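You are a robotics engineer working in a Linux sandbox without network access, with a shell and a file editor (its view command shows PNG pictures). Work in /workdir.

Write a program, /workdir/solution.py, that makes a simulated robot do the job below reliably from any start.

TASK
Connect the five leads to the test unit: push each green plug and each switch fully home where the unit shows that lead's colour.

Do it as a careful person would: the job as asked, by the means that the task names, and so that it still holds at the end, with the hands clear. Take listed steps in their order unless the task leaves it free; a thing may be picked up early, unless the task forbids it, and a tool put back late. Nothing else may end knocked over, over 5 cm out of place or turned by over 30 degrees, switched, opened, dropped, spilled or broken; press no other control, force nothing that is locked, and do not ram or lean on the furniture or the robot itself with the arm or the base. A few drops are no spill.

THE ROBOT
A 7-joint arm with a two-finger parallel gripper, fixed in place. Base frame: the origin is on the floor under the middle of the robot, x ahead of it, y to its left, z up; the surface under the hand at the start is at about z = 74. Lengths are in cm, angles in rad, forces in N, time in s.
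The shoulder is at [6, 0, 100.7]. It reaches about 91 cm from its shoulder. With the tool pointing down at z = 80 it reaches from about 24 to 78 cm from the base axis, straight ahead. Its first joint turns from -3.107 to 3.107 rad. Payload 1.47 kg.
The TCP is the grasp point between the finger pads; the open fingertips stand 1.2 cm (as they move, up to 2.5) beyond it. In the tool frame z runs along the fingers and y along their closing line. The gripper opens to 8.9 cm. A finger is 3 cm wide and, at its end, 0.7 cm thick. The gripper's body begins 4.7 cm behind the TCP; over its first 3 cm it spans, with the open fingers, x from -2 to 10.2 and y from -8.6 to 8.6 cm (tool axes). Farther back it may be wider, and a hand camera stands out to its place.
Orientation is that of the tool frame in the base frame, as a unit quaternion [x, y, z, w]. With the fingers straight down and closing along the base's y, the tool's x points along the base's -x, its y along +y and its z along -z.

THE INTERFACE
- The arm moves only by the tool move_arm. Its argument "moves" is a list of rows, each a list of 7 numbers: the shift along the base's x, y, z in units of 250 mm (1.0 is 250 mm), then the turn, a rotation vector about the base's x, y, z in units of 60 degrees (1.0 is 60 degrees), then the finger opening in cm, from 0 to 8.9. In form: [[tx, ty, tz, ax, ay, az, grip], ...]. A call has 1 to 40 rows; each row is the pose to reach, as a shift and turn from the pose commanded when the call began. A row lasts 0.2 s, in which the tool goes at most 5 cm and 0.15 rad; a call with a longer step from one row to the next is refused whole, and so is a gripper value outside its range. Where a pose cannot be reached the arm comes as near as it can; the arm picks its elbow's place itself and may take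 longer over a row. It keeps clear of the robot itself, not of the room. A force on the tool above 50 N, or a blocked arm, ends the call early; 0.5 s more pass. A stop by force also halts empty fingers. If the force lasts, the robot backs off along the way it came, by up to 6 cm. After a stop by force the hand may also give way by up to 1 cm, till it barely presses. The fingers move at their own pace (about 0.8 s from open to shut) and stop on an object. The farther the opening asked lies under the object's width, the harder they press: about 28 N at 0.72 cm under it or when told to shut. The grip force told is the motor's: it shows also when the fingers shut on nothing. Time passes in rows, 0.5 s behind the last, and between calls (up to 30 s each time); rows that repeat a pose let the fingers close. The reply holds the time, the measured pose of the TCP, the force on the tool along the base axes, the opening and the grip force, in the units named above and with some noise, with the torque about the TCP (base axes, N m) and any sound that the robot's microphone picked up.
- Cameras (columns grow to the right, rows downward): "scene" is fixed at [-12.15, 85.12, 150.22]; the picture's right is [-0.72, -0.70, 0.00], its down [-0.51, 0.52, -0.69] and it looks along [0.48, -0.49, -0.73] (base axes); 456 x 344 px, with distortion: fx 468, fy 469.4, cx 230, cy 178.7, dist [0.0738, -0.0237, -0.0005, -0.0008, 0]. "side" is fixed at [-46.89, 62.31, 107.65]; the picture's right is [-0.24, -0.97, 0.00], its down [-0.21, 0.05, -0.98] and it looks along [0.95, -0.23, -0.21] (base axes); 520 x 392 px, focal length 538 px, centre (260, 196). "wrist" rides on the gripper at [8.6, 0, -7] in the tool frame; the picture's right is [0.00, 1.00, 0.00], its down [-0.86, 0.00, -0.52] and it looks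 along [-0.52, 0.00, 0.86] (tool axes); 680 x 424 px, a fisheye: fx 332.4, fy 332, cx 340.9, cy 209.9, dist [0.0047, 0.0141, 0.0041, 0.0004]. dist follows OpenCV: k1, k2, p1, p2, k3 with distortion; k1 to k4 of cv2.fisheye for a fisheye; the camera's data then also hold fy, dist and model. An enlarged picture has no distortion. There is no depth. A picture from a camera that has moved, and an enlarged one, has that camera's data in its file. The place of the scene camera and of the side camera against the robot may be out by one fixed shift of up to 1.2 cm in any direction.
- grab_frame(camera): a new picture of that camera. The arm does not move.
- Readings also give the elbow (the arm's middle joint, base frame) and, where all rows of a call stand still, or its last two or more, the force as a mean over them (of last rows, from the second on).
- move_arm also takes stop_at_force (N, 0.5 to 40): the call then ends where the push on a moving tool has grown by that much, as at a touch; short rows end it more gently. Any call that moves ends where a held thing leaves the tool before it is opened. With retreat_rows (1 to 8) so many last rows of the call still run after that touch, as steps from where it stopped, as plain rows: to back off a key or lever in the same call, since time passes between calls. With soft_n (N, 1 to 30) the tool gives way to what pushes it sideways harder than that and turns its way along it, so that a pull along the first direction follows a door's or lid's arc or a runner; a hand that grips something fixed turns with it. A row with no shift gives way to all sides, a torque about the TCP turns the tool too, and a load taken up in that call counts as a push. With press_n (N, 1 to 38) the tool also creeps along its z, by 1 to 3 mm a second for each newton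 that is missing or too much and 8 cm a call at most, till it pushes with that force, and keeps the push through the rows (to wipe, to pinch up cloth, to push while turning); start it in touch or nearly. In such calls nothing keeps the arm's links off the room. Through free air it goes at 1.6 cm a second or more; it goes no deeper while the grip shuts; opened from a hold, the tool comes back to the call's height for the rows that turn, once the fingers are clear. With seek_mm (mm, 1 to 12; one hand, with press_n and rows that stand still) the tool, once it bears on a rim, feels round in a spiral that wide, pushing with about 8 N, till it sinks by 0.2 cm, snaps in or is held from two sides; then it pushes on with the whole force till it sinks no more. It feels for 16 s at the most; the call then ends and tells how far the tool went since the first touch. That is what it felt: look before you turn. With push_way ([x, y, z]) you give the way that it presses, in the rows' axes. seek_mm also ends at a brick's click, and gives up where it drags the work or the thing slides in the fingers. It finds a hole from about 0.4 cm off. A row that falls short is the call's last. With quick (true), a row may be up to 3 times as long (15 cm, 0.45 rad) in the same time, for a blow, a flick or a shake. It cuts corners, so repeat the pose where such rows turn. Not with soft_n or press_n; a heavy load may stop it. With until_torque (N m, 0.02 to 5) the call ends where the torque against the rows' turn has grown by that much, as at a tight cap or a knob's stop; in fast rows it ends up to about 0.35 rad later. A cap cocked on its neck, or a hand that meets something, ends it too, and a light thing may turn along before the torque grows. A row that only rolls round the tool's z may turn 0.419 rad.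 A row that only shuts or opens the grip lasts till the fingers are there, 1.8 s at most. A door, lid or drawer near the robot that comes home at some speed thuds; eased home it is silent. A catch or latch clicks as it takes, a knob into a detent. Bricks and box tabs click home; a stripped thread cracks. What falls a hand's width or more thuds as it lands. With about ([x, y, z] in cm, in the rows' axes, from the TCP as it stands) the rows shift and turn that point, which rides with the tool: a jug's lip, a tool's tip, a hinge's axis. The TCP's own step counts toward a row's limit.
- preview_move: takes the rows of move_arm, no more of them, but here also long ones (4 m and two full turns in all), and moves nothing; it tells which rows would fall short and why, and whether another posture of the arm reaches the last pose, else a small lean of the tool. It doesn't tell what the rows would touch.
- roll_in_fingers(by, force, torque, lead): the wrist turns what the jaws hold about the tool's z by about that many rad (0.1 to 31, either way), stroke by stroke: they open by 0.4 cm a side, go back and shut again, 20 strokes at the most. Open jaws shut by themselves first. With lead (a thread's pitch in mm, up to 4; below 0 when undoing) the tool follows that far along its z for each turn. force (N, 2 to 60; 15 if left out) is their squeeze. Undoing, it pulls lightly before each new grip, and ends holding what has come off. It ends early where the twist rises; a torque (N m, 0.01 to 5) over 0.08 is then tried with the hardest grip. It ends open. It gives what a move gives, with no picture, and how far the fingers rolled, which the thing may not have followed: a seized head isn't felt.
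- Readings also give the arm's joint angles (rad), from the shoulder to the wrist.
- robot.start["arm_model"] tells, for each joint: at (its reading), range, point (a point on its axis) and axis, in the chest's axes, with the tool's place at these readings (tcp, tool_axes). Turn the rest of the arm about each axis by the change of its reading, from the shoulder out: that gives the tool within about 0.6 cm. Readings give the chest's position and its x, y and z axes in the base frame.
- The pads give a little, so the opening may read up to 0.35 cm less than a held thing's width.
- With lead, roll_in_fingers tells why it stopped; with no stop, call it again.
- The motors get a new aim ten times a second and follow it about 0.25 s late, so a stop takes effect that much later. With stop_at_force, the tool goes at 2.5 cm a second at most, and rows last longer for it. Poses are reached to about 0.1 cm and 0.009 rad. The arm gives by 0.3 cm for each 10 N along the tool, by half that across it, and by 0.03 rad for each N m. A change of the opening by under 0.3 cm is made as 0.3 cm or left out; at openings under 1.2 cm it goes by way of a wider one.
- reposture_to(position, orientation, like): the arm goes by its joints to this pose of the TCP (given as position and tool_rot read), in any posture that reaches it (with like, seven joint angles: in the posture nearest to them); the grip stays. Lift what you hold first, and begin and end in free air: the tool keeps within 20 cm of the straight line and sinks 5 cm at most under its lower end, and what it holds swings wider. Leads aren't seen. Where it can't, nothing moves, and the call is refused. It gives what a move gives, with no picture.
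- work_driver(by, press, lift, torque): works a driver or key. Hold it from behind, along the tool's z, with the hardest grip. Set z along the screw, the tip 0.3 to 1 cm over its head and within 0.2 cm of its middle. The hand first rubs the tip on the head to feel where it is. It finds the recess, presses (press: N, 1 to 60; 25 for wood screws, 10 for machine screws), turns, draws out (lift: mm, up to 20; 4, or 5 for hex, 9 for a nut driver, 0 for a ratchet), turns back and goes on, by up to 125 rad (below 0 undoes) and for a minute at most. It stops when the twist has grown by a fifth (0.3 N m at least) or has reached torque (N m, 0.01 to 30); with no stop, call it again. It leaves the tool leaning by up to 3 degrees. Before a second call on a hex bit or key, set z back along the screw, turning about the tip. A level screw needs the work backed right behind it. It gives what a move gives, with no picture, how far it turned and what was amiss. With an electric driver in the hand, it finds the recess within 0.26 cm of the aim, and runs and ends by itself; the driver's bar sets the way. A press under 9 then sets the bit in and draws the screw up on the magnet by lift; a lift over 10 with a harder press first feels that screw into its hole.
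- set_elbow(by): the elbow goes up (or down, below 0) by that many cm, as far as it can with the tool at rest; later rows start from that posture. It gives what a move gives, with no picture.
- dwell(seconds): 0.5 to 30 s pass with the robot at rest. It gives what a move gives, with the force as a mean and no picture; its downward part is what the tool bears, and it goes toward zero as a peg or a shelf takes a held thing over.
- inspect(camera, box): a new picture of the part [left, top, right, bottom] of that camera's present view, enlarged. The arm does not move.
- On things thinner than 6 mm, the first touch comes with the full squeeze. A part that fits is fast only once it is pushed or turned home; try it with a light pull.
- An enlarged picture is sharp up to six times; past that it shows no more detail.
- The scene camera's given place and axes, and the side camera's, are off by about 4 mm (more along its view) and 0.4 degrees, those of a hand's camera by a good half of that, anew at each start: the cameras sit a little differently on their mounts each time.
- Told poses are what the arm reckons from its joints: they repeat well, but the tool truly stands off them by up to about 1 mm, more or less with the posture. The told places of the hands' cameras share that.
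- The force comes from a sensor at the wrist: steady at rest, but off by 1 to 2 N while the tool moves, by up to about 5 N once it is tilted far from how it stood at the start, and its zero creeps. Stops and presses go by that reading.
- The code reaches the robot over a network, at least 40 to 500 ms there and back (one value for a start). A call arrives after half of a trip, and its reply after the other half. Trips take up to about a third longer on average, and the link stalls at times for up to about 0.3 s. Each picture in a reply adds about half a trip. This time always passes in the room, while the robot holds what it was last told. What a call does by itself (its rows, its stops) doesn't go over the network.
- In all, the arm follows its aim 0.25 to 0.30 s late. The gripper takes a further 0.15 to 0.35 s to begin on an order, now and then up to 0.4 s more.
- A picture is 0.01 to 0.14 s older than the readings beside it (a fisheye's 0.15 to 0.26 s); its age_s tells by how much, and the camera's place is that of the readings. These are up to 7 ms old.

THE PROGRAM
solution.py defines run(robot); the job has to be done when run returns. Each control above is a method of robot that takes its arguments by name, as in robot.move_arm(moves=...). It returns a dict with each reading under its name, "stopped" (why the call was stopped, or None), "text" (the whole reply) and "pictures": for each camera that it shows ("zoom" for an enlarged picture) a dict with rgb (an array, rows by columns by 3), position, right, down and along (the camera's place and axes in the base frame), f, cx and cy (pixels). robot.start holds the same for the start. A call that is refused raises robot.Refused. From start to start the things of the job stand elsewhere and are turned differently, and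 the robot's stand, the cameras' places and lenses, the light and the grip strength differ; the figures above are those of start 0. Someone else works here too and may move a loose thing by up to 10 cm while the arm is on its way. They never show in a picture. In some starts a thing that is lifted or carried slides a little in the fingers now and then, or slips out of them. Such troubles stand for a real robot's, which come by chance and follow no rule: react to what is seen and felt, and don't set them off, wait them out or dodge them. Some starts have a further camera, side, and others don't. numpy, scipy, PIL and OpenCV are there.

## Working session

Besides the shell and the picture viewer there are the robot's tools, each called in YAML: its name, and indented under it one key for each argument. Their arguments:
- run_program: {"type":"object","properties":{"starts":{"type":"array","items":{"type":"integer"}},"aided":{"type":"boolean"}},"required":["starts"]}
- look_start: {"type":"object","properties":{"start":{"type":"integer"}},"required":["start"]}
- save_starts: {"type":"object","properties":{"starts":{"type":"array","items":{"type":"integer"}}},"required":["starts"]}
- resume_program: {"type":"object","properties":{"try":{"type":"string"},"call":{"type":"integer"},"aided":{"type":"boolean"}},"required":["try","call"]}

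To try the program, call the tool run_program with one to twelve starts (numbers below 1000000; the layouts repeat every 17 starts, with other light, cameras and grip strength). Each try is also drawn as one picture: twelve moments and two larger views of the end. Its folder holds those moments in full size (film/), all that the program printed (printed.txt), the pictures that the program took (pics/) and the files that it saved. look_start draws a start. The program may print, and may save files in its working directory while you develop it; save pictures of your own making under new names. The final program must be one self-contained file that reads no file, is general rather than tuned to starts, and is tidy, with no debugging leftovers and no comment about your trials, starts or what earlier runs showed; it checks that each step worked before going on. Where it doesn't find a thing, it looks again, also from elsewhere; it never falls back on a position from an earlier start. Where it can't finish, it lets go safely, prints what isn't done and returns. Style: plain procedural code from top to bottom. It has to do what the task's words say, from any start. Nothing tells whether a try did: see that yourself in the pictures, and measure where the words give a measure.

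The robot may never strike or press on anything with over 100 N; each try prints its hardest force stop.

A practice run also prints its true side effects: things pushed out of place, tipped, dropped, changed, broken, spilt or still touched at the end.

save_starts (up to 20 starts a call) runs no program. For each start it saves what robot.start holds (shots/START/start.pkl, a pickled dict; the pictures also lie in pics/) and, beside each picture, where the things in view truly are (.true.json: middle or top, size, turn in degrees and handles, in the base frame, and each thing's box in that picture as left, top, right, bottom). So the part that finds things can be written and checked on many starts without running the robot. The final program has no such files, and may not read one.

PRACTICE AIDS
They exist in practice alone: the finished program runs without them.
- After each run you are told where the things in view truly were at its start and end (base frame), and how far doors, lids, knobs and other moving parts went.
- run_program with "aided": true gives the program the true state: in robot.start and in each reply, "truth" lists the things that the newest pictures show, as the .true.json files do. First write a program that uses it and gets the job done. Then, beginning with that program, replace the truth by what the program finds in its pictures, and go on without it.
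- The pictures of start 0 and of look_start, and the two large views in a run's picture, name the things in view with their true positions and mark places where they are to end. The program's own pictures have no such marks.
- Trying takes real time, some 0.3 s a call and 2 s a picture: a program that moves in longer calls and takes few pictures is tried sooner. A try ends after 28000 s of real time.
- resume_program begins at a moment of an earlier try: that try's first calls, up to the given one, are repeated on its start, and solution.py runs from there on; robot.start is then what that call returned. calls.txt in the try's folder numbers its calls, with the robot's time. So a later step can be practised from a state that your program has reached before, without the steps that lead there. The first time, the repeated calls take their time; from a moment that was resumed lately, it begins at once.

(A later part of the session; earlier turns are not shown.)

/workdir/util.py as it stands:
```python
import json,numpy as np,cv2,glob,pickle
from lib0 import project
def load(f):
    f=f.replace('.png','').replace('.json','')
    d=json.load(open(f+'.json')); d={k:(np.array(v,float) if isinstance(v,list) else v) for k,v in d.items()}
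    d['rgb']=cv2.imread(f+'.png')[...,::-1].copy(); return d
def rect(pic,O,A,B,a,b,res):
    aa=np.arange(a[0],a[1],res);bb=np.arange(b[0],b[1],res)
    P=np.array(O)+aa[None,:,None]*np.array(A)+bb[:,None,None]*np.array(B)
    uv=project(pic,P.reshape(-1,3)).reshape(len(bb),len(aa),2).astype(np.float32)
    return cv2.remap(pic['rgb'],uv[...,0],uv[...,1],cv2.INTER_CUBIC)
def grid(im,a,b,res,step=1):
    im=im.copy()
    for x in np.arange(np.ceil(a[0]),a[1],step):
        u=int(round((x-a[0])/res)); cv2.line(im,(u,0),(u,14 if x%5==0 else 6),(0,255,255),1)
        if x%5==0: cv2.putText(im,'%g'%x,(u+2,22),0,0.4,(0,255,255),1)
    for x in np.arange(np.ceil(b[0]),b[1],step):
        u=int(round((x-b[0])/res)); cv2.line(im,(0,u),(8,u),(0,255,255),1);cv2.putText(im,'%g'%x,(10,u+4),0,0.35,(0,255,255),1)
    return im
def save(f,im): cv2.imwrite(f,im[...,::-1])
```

View /workdir/start0/pics/000_scene.png

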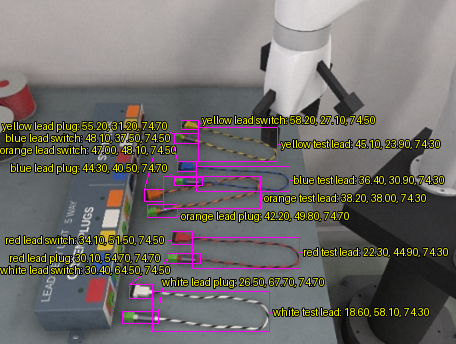

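```bash
cd /workdir && ls runs | tail -40 && cat t_r.py t_g.py dev.py && cat runs/016_start41/log.txt | cut -c1-220 | head -120
```

```text
009_start3
010_start3
011_start6
012_start2
012_start6
013_start19
013_start23
014_start17
014_start18
014_start20
014_start21
014_start22
014_start23
015_start1
015_start11
015_start12
015_start13
015_start16
015_start18
015_start21
015_start4
015_start8
015_start9
016_start34
016_start35
016_start38
016_start41
016_start42
016_start43
016_start44
016_start45
016_start46
016_start47
016_start49
016_start50
017_start42
017_start44
018_start2
018_start3
018_start5
exec(open('dev.py').read())
def mosaic_img(unit,views,z=-3.5,step=0.1,xs=(-38,3),ys=(-38,38)):
    G=grid(xs,ys,z,step)[::-1,::-1]; P=apply(unit,G)
    best=np.full(G.shape[:2],1e9); im=np.zeros(G.shape[:2]+(3,),np.uint8)
    for v in views:
        px=project(v,P); d=np.linalg.norm(P-v['pose'][:3,3],axis=-1); d[~in_picture(v,px)]=1e9
        m=d<best; im[m]=sample(v['rgb'],px)[m]; best[m]=d[m]
    return im
run=sys.argv[1]; sel=[int(a) for a in sys.argv[2:]]
job,out=load_run(run)
N=len(sel) or max(o[1] for o in out); cols=4 if N>9 else 3 if N>4 else 2; step=76/(1800/cols)
px=lambda p:np.round(np.stack([(38-p[...,1])/step,(3-p[...,0])/step],-1)).astype(np.int32)
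ims=[]
for o in out:
    if sel and o[1] not in sel: continue
    if o[0]=='survey':
        im=mosaic_img(job['unit'],o[2],step=step); ims.append(im); cv2.putText(im,str(o[1]),(4,im.shape[0]-6),0,0.6,(255,255,0),2)
    if o[0]=='hold':
        _,n,end,hold,goal,_,cable=o
        for P,c in ((hold['pose'],(255,0,255)),(goal,(0,255,255))):
            if P is not None:
                w=hold['opening']/2+0.7; cv2.polylines(im,[px(apply(P,[(-1.5,-w,0),(1.5,-w,0),(2.2,0,0),(1.5,w,0),(-1.5,w,0)]))],True,c,1,cv2.LINE_AA)
while len(ims)%cols: ims.append(ims[0]*0)
cv2.imwrite('tmp/a.png',np.vstack([np.hstack(ims[i:i+cols]) for i in range(0,len(ims),cols)])[...,::-1])
exec(open('dev.py').read())
run=sys.argv[1]; lo,hi=int(sys.argv[2]),int(sys.argv[3]); only=sys.argv[4:] 
calls=[int(l.split()[0]) for l in open(run+'/calls.txt') if l.split()[-1] in('grab_frame','inspect')]
files=sorted([f for f in os.listdir(run+'/pics') if f.endswith('.png') and not f.startswith('000')],key=lambda f:int(f.split('_')[0]))
ims=[]
for c,f in zip(calls,files):
    if lo<=c<=hi and (not only or any(o in f for o in only)):
        im=cv2.imread(f'{run}/pics/{f}')[...,::-1]; s=min(600/im.shape[1],400/im.shape[0]); im=cv2.resize(im,None,fx=s,fy=s,interpolation=cv2.INTER_CUBIC)
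        o=np.zeros((400,600,3),np.uint8); o[:im.shape[0],:im.shape[1]]=im[:400,:600]; cv2.putText(o,'%d %s'%(c,f),(4,20),0,0.6,(255,255,0),2); ims.append(o)
sheet(ims,3)
import pickle,sys,time,glob,os
from util import load,save
import numpy as np
for f in os.environ.get('PARTS','a_head b_pics c_model d_arm e_unit f_chart g_find h_plan i_act x_dev').split(): exec(open(f'/workdir/src/{f}.py').read())
np.set_printoptions(precision=3,suppress=True,linewidth=200)
def debug(*a): print(*a)
def overlay(v,parts,place,ground='table',im=None,col=(255,0,255),scale=1):
    im=v['rgb'].copy() if im is None else im
    P,_,_=visible_edges(parts,apply(inverse(place),v['pose'][:3,3]),ground,0.05)
    for u,w in project(v,apply(place,P)): cv2.circle(im,(int(((u+.5)*scale-.5)*8),int(((w+.5)*scale-.5)*8)),7,col,-1,cv2.LINE_AA,3)
    return im
def start_job(run):
    import json
    n=int(run.split('start')[-1].strip('/'))
    v=make_view(load(run+'/pics/000_wrist'))
    return v

PAL=np.array([(255,0,0),(255,130,0),(255,255,0),(0,80,255),(255,255,255),(0,255,0),(0,0,0),(110,110,110),(60,40,60),(255,0,255)],np.uint8)
def chart_img(c): return np.ascontiguousarray(PAL[c][::-1,::-1])
def cpx(p):
    c=cells(p); return np.stack([CHART_SHAPE[1]-1-c[...,0],CHART_SHAPE[0]-1-c[...,1]],-1)
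def fake_job(run):
    import json
    unit,sockets,out=pickle.load(open(run+'/out.pkl','rb'))
    s=pickle.load(open('shots/%d/start.pkl'%(int(run.split('start')[-1])%17),'rb'))
    job={'unit':unit,'sockets':sockets,'camera':inverse(tool_pose(s))@camera_pose(s['pictures']['wrist']),'mount':np.eye(4),'yaw':angles(unit)[0],'table':unit[2,3]-4}
    return job,out
def true_pose(t, kind, yaw0):
    yaw = math.radians(t['yaw'] + 90)
    if math.cos(yaw - yaw0) < 0: yaw += math.pi
    return pose(t['centre'], yaw) @ pose((3.05 if kind == 'plug' else 2.0, 0, 0))
def load_run(run):
    job,out=pickle.load(open(run+'/out.pkl','rb'))
    calls=[int(l.split()[0]) for l in open(run+'/calls.txt') if l.split()[-1] in('grab_frame','inspect')]
    files=sorted([f for f in os.listdir(run+'/pics') if f.endswith('.png') and not f.startswith('000')],key=lambda f:int(f.split('_')[0]))
    assert len(calls)==len(files),(len(calls),len(files))
    fm=dict(zip(calls,files))
    def fill(v):
        if 'rgb' not in v: v['name']=fm[int(v['file'].split('_')[0])]; v['rgb']=np.ascontiguousarray(cv2.imread(f"{run}/pics/{v['name']}")[...,::-1])
    for o in out:
        if o[0]=='survey': [fill(v) for v in o[2]]
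        if o[0]=='close': fill(o[3]); fill(o[4])
    job.update({k:collections.Counter() for k in ('tries','shifts','snags')}); job['false leads']={}
    return job,out
def merged(job,views):
    eyes=np.array([eye_of(job,v) for v in views]); charts=[make_chart(job,v) for v in views]
    d=[np.linalg.norm(chart_points()-e,axis=-1)+1000*shows(c,'unseen') for c,e in zip(charts,eyes)]
    return np.choose(np.argmin(d,0),charts)
def set_state(job,o):
    job.update(loose=dict(o[3]),depths=dict(o[4]),chart=merged(job,o[2]),shoulder=np.array([6,0,100.7]),snapped=set(o[4]))
    job.setdefault('hooked',set()); job['failed holds']=collections.defaultdict(list)
    job['cables']={e:cable_of(job,job['chart'],e,P,44) for e,P in job['loose'].items()}
def line(im,p,c,closed=False): cv2.polylines(im,[np.round(cpx(np.asarray(p))).astype(np.int32)],closed,c,1,cv2.LINE_AA)
def box(im,P,c,w=2): line(im,apply(P,[(-1.5,-w,0),(1.5,-w,0),(2.2,0,0),(1.5,w,0),(-1.5,w,0)]),c,True)
def sheet(ims,cols=2,f='tmp/a.png'):
    while len(ims)%cols: ims.append(ims[0]*0)
    cv2.imwrite(f,np.vstack([np.hstack(ims[i:i+cols]) for i in range(0,len(ims),cols)])[...,::-1])
unit [61.28 -1.11 78.06] -0.03 1.0 ['red', 'blue', 'yellow', 'white', 'orange', 'blue', 'red', 'white', 'yellow', 'orange'] 1.0 [ 0.24  0.14 -0.36]
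#1 call 12 t 17 in:  | lost: []
    seat rp 0.02 0 | bp 0.04 0 | yp 0.04 0 | wp 0.04 0 | op 0.04 0 | bs 0.10 0 | rs 0.19 0 | ws 0.20 0 | ys 0.12 0 | os 0.17 0
    loose Bs(-12 -12 15° 0.73) Ws(-15 17 -8° 0.73) Os(-7 -1 0° 0.72) Yp(-19 -11 0° 0.71) Rp(-9 12 7° 0.74) Wp(-14 22 -8° 0.64) Op(-7 4 0° 0.74) Bp(-14 -7 15° 0.69) Ys(-18 -17 7° 0.73) Rs(-8 8 0° 0.72)
    order rbyow 9.41 Ws 6 Os 13 Wp 3 Op 15 Bp 2 hooked by
   Op score 1.0 share 0.99 [-7.35  3.58 -3.27] [-2.48 -0.05 -0.01]
    DRAW Op call 15 behind 3.6 clutter 0.0 to [-27.32   2.45] 3.25
    down 34.8 [-7.44  3.61 -1.1 ] F [0.0, -0.1, -0.2] w 2.63 
    grip 37.0 [-7.44  3.61 -1.09] F [0.1, -0.1, 0.0] w 1.4 
#2 call 32 t 58 in:  | lost: []
    seat rp 0.02 0 | bp 0.05 0 | yp 0.04 0 | wp 0.04 0 | op 0.04 0 | bs 0.11 0 | rs 0.14 0 | ws 0.15 0 | ys 0.14 0 | os 0.21 0
    loose Bs(-12 -12 15° 0.73) Ws(-15 17 -8° 0.73) Os(-16 -2 22° 0.73) Yp(-19 -11 0° 0.71) Rp(-9 12 7° 0.74) Wp(-14 22 -8° 0.64) Op(-28 3 15° 0.40) Bp(-14 -7 15° 0.71) Rs(-8 8 0° 0.72) Ys(-18 -17 7° 0.73)
    order rbyow 6.82 Ws 6 Os 4 Wp 3 Bp 2 hooked by oy
   Ws score 0.99 share 0.99 [-14.5   16.77  -3.5 ] [-6.11  1.33  0.24]
    DRAW Ws call 35 behind 3.25 clutter 0.0 to [-23.45  17.73] -6.11
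    down 78.5 [-14.65  16.77  -1.14] F [0.2, -0.2, -0.3] w 2.6 
    grip 80.7 [-14.69  16.78  -1.14] F [0.0, -0.1, -0.3] w 1.6 
#3 call 53 t 97 in:  | lost: []
    seat rp 0.05 0 | bp 0.04 0 | yp 0.05 0 | wp 0.07 0 | op 0.04 0 | bs 0.10 0 | rs 0.13 0 | ws 0.15 0 | ys 0.15 0 | os 0.14 0
    loose Bs(-12 -12 15° 0.73) Ws(-21 16 -15° 0.70) Os(-16 -2 22° 0.73) Yp(-19 -11 0° 0.71) Rp(-9 12 7° 0.74) Wp(-14 22 -8° 0.65) Op(-28 3 15° 0.38) Bp(-14 -7 15° 0.70) Rs(-8 7 7° 0.72) Ys(-18 -17 7° 0.73)
    order rbyow 6.59 Ws 1 Os 4 Wp 3 Bp 2 hooked by oy
   Os score 1.0 share 0.99 [-16.31  -2.12  -3.43] [18.73 -0.17 -0.1 ]
    DRAW Os call 56 behind 3.25 clutter 0.0 to [-23.89  -4.69] 18.73
    down 114.8 [-16.49  -2.09  -1.12] F [0.1, -0.2, -0.3] w 2.55 
    grip 117.0 [-16.49  -2.09  -1.12] F [0.0, -0.3, -0.4] w 1.6 
#4 call 74 t 134 in:  | lost: []
    seat rp 0.00 0 | bp 0.07 0 | yp 0.03 0 | wp 0.04 0 | op 0.04 0 | bs 0.11 0 | rs 0.15 0 | ws 0.23 0 | ys 0.21 0 | os 0.17 0
    loose Bs(-12 -12 15° 0.73) Ws(-21 16 -22° 0.69) Yp(-19 -11 0° 0.71) Rp(-9 12 7° 0.74) Bp(-14 -7 15° 0.71) Ys(-18 -17 7° 0.73) Rs(-8 7 0° 0.73) Os(-24 -5 22° 0.69) Wp(-14 22 -8° 0.65) Op(-27 2 30° 0.61)
    order rbyow 4.11 Ws 1 Bp 2 Wp 3 hooked by oy
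   Wp score 0.94 share 1.0 [-14.37  21.79  -3.28] [-6.24 -0.17  0.11]
    DRAW Wp call 77 behind 3.6 clutter 0.0 to [-19.34  22.33] -6.24
    down 151.7 [-14.42  21.76  -1.1 ] F [0.0, -0.2, -0.5] w 2.55 
    grip 153.8 [-14.54  21.79  -1.1 ] F [0.0, -0.2, -0.5] w 1.4 
#5 call 95 t 168 in:  | lost: []
    seat rp 0.02 0 | bp 0.07 0 | yp 0.05 0 | wp 0.06 0 | op 0.04 0 | bs 0.11 0 | rs 0.13 0 | ws 0.17 0 | ys 0.20 0 | os 0.17 0
    loose Bs(-12 -12 15° 0.73) Ws(-21 16 -30° 0.69) Yp(-19 -11 0° 0.71) Rp(-9 12 7° 0.74) Wp(-19 23 -8° 0.62) Bp(-14 -7 15° 0.71) Rs(-8 7 0° 0.72) Os(-24 -5 22° 0.70) Op(-27 2 30° 0.62) Ys(-18 -17 7° 0.73)
    order rbyow 3.08 Ws 1 Bp 2 hooked by oy
   Bp score 0.98 share 0.99 [-13.91  -6.92  -3.28] [17.02 -0.06  0.06]
    DRAW Bp call 98 behind 3.6 clutter 0.0 to [-17.89  -7.31] 5.56
    down 184.3 [-14.01  -6.98  -1.02] F [0.0, -0.4, -0.3] w 2.6 
    grip 186.5 [-14.01  -6.99  -1.02] F [0.2, -0.6, -0.2] w 1.4 
#6 call 114 t 201 in:  | lost: []
    seat rp 0.04 0 | bp 0.05 0 | yp 0.03 0 | wp 0.03 0 | op 0.04 0 | bs 0.11 0 | rs 0.14 0 | ws 0.15 0 | ys 0.13 0 | os 0.17 0
    loose Bs(-13 -12 15° 0.73) Ws(-21 16 -30° 0.69) Yp(-19 -11 0° 0.70) Rp(-9 12 7° 0.74) Bp(-18 -7 7° 0.72) Ys(-18 -17 7° 0.73) Rs(-8 7 0° 0.73) Os(-24 -5 22° 0.70) Wp(-19 23 -8° 0.63) Op(-27 2 30° 0.62)
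    order rbyow 1.04 Ws 1 hooked by oy
   Ws score 0.99 share 0.99 [-20.94  15.58  -3.49] [-25.96   1.18   0.42]
    DRAW Ws call 117 behind 3.25 clutter 0.0 to [-25.44  17.77] -25.96
    down 218.7 [-21.06  15.67  -1.04] F [0.7, -0.6, -0.1] w 2.63 
    grip 220.7 [-21.07  15.66  -1.11] F [0.4, -0.4, -0.2] w 1.6 
#7 call 135 t 236 in:  | lost: []
    seat rp 0.03 0 | bp 0.04 0 | yp 0.05 0 | wp 0.06 0 | op 0.04 0 | bs 0.11 0 | rs 0.13 0 | ws 0.14 0 | ys 0.17 0 | os 0.20 0
    loose Bs(-13 -12 15° 0.73) Ws(-25 17 -22° 0.59) Yp(-19 -11 0° 0.70) Rp(-9 12 7° 0.74) Wp(-20 23 -15° 0.56) Bp(-18 -7 7° 0.72) Rs(-8 7 7° 0.73) Os(-24 -5 22° 0.70) Op(-27 2 30° 0.61) Ys(-18 -17 7° 0.73)
    order rbyow 0.0 hooked by oy
   Rs score 1.0 share 0.99 [-7.99  7.45 -3.45] [ 6.01  0.27 -0.03]
    CONNECT Rs call 138 behind 3.25 clutter 0.0
    down 252.1 [-8.15  7.45 -1.07] F [0.2, -0.4, -0.3] w 2.6 
    grip 254.0 [-8.15  7.45 -1.07] F [0.3, -0.4, -0.2] w 1.6 
    held 0.94 [ 0.02 -0.14 -0.15] [-0.28 -0.74 -0.01]
    push (-0.32|0 0 0) (-0.13|0 -0 0) (0.03|-2 -0 -0) (0.12|-7 0 2) (0.16|-10 1 2) (0.33|-12 1 2) (0.39|-14 1 3) (0.67|-11 0 0) (0.84|-12 1 1 S) (0.85|-17 1 3)
#8 call 173 t 295 in: Rs 0.83 | lost: []
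    seat rp 0.03 0 | bp 0.04 0 | yp 0.03 0 | wp 0.06 0 | op 0.04 0 | bs 0.11 0 | rs 0.56 2 | ws 0.24 0 | ys 0.20 0 | os 0.21 0
    loose Bs(-13 -12 15° 0.73) Yp(-19 -11 0° 0.70) Rp(-8 12 38° 0.72) Wp(-20 23 -15° 0.62) Bp(-18 -8 0° 0.47) Ys(-18 -17 7° 0.73) Os(-24 -5 22° 0.54) Op(-25 -1 15° 0.39) Ws(-25 18 -22° 0.61)
   Rp score 0.98 share 0.99 [-8.3  11.87 -3.26] [34.69 -0.19  0.27]
    CONNECT Rp call 176 behind 3.6 clutter 0.0
    down 311.8 [-8.54 11.88 -1.04] F [0.3, -0.7, -0.4] w 2.55 
    grip 314.0 [-8.55 11.88 -1.05] F [0.3, -0.8, -0.4] w 1.4 
    held 1.0 [ 0.05  0.04 -0.04] [-0.09  0.16 -0.24]
    push (-0.38|0 0 0) (-0.16|-0 0 -0) (0.02|-2 -1 0) (0.12|-5 -1 0) (0.18|-8 -2 2) (0.29|-11 -2 3) (0.35|-13 -2 4) (0.39|-16 -2 4) (0.71|-12 -1 1 S) (0.76|-17 -1 3)
#9 call 211 t 351 in: Rp 0.84 Rs 0.81 | lost: []
    seat rp 0.39 2 | bp 0.04 0 | yp 0.05 0 | wp 0.05 0 | op 0.04 0 | bs 0.11 0 | rs 0.47 2 | ws 0.16 0 | ys 0.23 0 | os 0.19 0
    loose Bs(-13 -12 15° 0.73) Ws(-25 18 -22° 0.57) Yp(-19 -11 0° 0.70) Wp(-20 23 -15° 0.62) Bp(-18 -8 0° 0.62) Os(-24 -5 22° 0.67) Op(-26 -1 22° 0.37) Ys(-18 -17 7° 0.72)
    order byow 0.0 hooked br by oy or
   Bp score 0.99 share 0.95 [-17.91  -7.46  -3.28] [ 6.05 -0.04  0.02]
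    CONNECT Bp call 214 behind 3.6 clutter 0.0
    down 367.2 [-18.12  -7.34  -1.04] F [0.4, -0.5, -0.3] w 2.55 
    grip 369.2 [-18.12  -7.34  -1.03] F [0.5, -0.6, -0.2] w 1.4 
    LIFT (-10 -15 92°) (-11 -4 95°) (-13 8 99°) (-14 13 101°) (-15 18 103°)
    held 1.0 [ 0.03  0.04 -0.09] [ 0.22 -0.11  0.28]
    push (-0.43|0 0 0) (-0.20|-0 -0 0) (0.06|-3 1 0) (0.13|-4 1 1) (0.20|-7 -1 3) (0.29|-9 -1 2) (0.37|-12 -1 3) (0.59|-10 -1 1) (0.78|-12 -0 2 S) (0.78|-17 -1 4)
  reposture 0.05 [2.45, 0.244, -2.021, 2.435, 0.178, 0.541, 0.309]
#10 call 272 t 474 in: Rp 0.86 Bp 0.85 Rs 0.82 | lost: []
    seat rp 0.41 2 | bp 0.45 2 | yp 0.05 0 | wp 0.05 0 | op 0.04 0 | bs 0.11 0 | rs 0.55 2 | ws 0.19 0 | ys 0.22 0 | os 0.22 0
    loose Bs(-10 -13 -75° 0.74) Ws(-25 18 -22° 0.57) Yp(-20 -11 7° 0.70) Wp(-20 23 -15° 0.62) Os(-24 -5 22° 0.69) Op(-26 -1 22° 0.42) Ys(-19 -17 7° 0.71)
   Bs score 1.0 share 1.0 [-10.18 -12.95  -3.48] [-69.95   0.55   0.14]
    CONNECT Bs call 275 behind 3.25 clutter 0.0
    down 487.8 [-10.09 -12.74  -1.15] F [0.5, -0.5, -0.3] w 2.55 
    grip 489.8 [-10.09 -12.74  -1.14] F [0.3, -0.3, -0.4] w 1.6 
    held 0.95 [ 0.05 -0.06 -0.1 ] [-1.61 -1.17 -0.65]
    push (-0.36|0 0 0) (-0.11|0 -0 0) (0.03|-1 -1 -1) (0.16|-5 0 1) (0.20|-8 0 3) (0.30|-10 1 3) (0.37|-13 0 4) (0.47|-14 -1 3) (0.84|-12 0 2 S) (0.84|-15 0 2)
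#11 call 310 t 528 in: Rp 0.81 Bp 0.81 Bs 0.84 Rs 0.83 | lost: []
    seat rp 0.42 2 | bp 0.38 2 | yp 0.02 0 | wp 0.06 0 | op 0.04 0 | bs 0.56 2 | rs 0.65 2 | ws 0.15 0 | ys 0.22 0 | os 0.18 0
    loose Yp(-20 -11 7° 0.70) Ys(-19 -17 7° 0.71) Ws(-25 17 -22° 0.58) Os(-24 -5 22° 0.69) Wp(-20 23 -15° 0.61) Op(-26 -1 22° 0.42)
    order yow 0.0 hooked or oy
   Yp score 0.98 share 0.99 [-19.68 -11.1   -3.28] [11.37 -0.19  0.56]
    CONNECT Yp call 313 behind 3.6 clutter 0.0
    down 544.4 [-19.91 -11.01  -1.14] F [0.3, 0.0, -0.2] w 2.63 
    grip 546.5 [-19.91 -11.01  -1.14] F [0.4, 0.0, -0.3] w 1.4 
    LIFT (-15 -19 103°) (-16 -8 92°) (-15 3 80°) (-14 8 74°) (-12 14 69°)
    held 1.0 [ 0.05  0.02 -0.06] [ 0.14  0.1  -0.72]
    push (-0.32|0 0 0) (-0.09|0 -0 0) (0.01|-2 1 0) (0.12|-5 0 2) (0.17|-6 0 1) (0.22|-11 -1 3) (0.32|-14 -0 4) (0.38|-16 0 5) (0.42|-18 -0 4) (0.77|-15 0 0 S) (0.77|-21 -1 3)
#12 call 369 t 645 in: Rp 0.84 Bp 0.82 Yp 0.82 Bs 0.82 Rs 0.83 | lost: []
    seat rp 0.36 2 | bp 0.39 2 | yp 0.56 2 | wp 0.06 0 | op 0.04 0 | bs 0.52 2 | rs 0.64 2 | ws 0.15 0 | ys 0.19 0 | os 0.20 0
    loose Ws(-25 17 -22° 0.59) Wp(-20 23 -15° 0.62) Os(-24 -5 22° 0.60) Op(-24 -1 22° 0.35) Ys(-15 -18 -68° 0.73)
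   Ys score 1.0 share 1.0 [-14.56 -18.01  -3.45] [-66.08   0.1    0.24]
    CONNECT Ys call 372 behind 3.25 clutter 0.0
    down 660.6 [-14.5  -17.85  -1.14] F [0.4, -0.4, -0.7] w 2.55 
    grip 662.6 [-14.51 -17.84  -1.14] F [0.4, -0.4, -0.7] w 1.6 
    held 0.91 [ 0.02  0.08 -0.06] [ 1.01 -0.47 -0.31]
    push (-0.37|0 0 0) (-0.17|0 -0 -0) (0.00|-1 0 -0) (0.11|-5 1 1) (0.15|-9 2 3) (0.30|-8 1 2) (0.37|-12 1 3) (0.71|-9 1 1 S) (0.81|-11 0 1)
#13 call 407 t 697 in: Rp 0.83 Bp 0.81 Yp 0.80 Bs 0.82 Rs 0.82 Ys 0.83 | lost: []
    seat rp 0.41 2 | bp 0.52 2 | yp 0.57 2 | wp 0.08 0 | op 0.04 0 | bs 0.48 2 | rs 0.57 2 | ws 0.22 0 | ys 0.62 2 | os 0.23 0
    loose Wp(-20 23 -15° 0.59) Os(-24 -5 22° 0.70) Op(-24 -1 15° 0.45) Ws(-25 17 -22° 0.61)
    order ow 0.0 hooked or oy
   Op score 1.0 share 0.99 [-24.2   -0.73  -3.27] [15.06 -0.09 -0.37]
    CONNECT Op call 410 behind 3.6 clutter 0.0
    down 713.1 [-24.4   -0.67  -1.05] F [0.3, -0.3, -0.5] w 2.55 
    grip 715.1 [-24.39  -0.66  -1.04] F [0.4, -0.2, -0.4] w 1.4 
    LIFT (-22 -26 115°) (-24 -15 88°) (-20 -4 61°) (-16 0 48°) (-12 4 34°)
    held 1.0 [ 0.05  0.02 -0.06] [ 0.07 -0.05  0.68]
    push (-0.39|0 0 0) (-0.22|0 -0 -0) (0.02|-0 -0 1) (0.15|-3 -1 1) (0.25|-6 -0 2) (0.38|-8 0 4) (0.55|-8 0 2) (0.78|-8 1 2 S) (0.80|-14 0 3)
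```

```bash
cd /workdir && python3 - <<'E'
import pickle,glob,re,numpy as np
s=pickle.load(open('shots/0/start.pkl','rb')); print(s['arm_model']['range'])
for f in sorted(glob.glob('runs/01[456]_*/log.txt')):
    fs=[];ns=0
    for l in open(f):
        if l.strip().startswith('push'):
            t=re.findall(r'\((-?[\d.]+)\|(-?\d+) (-?\d+) (-?\d+)( S)?\)',l)
            k=[i for i,x in enumerate(t) if x[4]]
            if k: fs.append(max(-int(x[1]) for x in t[:k[0]+1]))
            else: ns+=1
    print(f.split('/')[1][4:],min(fs or [0]),max(fs or [0]),ns,end=' | ')
E
cat src/x_post.py src/x_roll.py; sed -n 1,60p runs/016_start50/printed.txt | cut -c1-200 | head -20
```

```text
[[-3.05433, 3.05433], [-2.02458, 2.05949], [-3.05433, 3.05433], [-0.05236, 3.15905], [-3.05433, 3.05433], [-1.65806, 3.10669], [-3.05433, 3.05433]]
start34 8 22 0 | start35 9 22 0 | start38 9 21 0 | start41 8 18 0 | start42 9 18 0 | start43 8 19 0 | start44 9 20 4 | start45 12 20 0 | start46 9 20 0 | start47 10 19 0 | start49 8 25 0 | start50 9 22 0 | def run(robot):
    start = robot.start
    wrist = start['pictures']['wrist']
    job = {'robot': robot, 'reading': start, 'opening': FULL_OPENING, 'table': SURFACE, 'lens': make_view(wrist),
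           'camera': inverse(tool_pose(start)) @ camera_pose(wrist), 'mount': np.eye(4), 'centre': 0.0,
           'shoulder': np.add(start['chest position'], start['arm_model']['point'][0])}
    dev_begin(job)
    def show(w):
        r = job['reading']
        debug(w, r['time_s'], apply(inverse(job['unit']), r['position']), 'J', np.array(r['joint angles']), 'E', apply(inverse(job['unit']), r['elbow']), r['stopped'] or '')
    survey_unit(job); show('unit')
    def fix(how):
        T = here(job)
        if how == 'elbow':
            job['reading'] = robot.set_elbow(by=15)
        else:
            az = math.atan2(T[1, 3], T[0, 3] - 6)
            job['reading'] = robot.reposture_to(position=T[:3, 3].tolist(), orientation=Rotation.from_matrix(T[:3, :3]).as_quat().tolist(),
                like=[az, 0.0, 0.0, 1.8, 0.0, 1.3, wrapped(az - angles(T @ hand((0, 0, 0)))[0])])
        show('  FIX ' + how); debug('     ', job['reading']['text'].split('\n')[0][:200], distance_to(job, T))
    for how in ('elbow', 'repost'):
      for rep in range(2):
        for x, y in SURVEY_SPOTS:
            view_from(job, (x, y, -4), 26, 0); show('survey')
        job['opening'] = 2
        for x, y, yaw, h in ((-25, 0, -0.4, 12), (-31, -2, -0.4, 19), (-31, -2, -0.4, 46), (-31, -2, 2.0, 47), (-31, -2, 2.0, 54), (-22, -26, 2.0, 49), (-24, -15, 1.5, 40), (-20, -4, 1.0, 27), (-12, 4, .6, 12), (-6, 4, 0, 12), (-6, -23, 0, 12)):
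            move(job, within_reach(job, hand_at(job, pose((x, y, 0), yaw), h))); show('way')
            if rep == 1 and abs(job['reading']['joint angles'][2]) > 0.4: fix(how)
        fix(how)
def run(robot):
    start = robot.start
    wrist = start['pictures']['wrist']
    job = {'robot': robot, 'reading': start, 'opening': FULL_OPENING, 'table': SURFACE, 'lens': make_view(wrist),
           'camera': inverse(tool_pose(start)) @ camera_pose(wrist), 'mount': np.eye(4), 'centre': 0.0,
           'shoulder': np.add(start['chest position'], start['arm_model']['point'][0]),
           'snapped': set(), 'hooked': set(), 'false leads': {}, 'failed holds': collections.defaultdict(list),
           'tries': collections.Counter(), 'shifts': collections.Counter(), 'snags': collections.Counter()}
    dev_begin(job)
    survey_unit(job); survey_table(job, SURVEY_SPOTS)
    p, s = ('plug', 'red'), ('switch', 'red')
    def see(end):
        place, chart, eye = examine(job, end); job['loose'][end] = place
        return place, list_holds(job, end, place, chart, eye)
    for k in range(2):
        place, holds = see(p); roll_over(job, place, -1.57)
    place, holds = see(p)
    take(job, holds[0]); lift_out(job, p, holds[0]['pose']); lay_down(job, fingertips(job))
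    survey_table(job, SURVEY_SPOTS)
    place, holds = see(s)
    if abs(angles(place)[2]) > 2.5: place = place @ pose(roll=math.pi)
    debug('snapped', connect(job, s, place, holds[0]))
    survey_table(job, SURVEY_SPOTS)
    for k in range(4):
        place, holds = see(p); roll = angles(place)[2]
        if abs(roll) < MOST_ROLL: break
        roll_over(job, place, 1.57 if abs(roll) > 2.5 else -np.clip(roll, -1.57, 1.57))
    debug('snapped', connect(job, p, place, holds[0]))
    survey_table(job, SURVEY_SPOTS)
    dev_end(job)
not home: []
```

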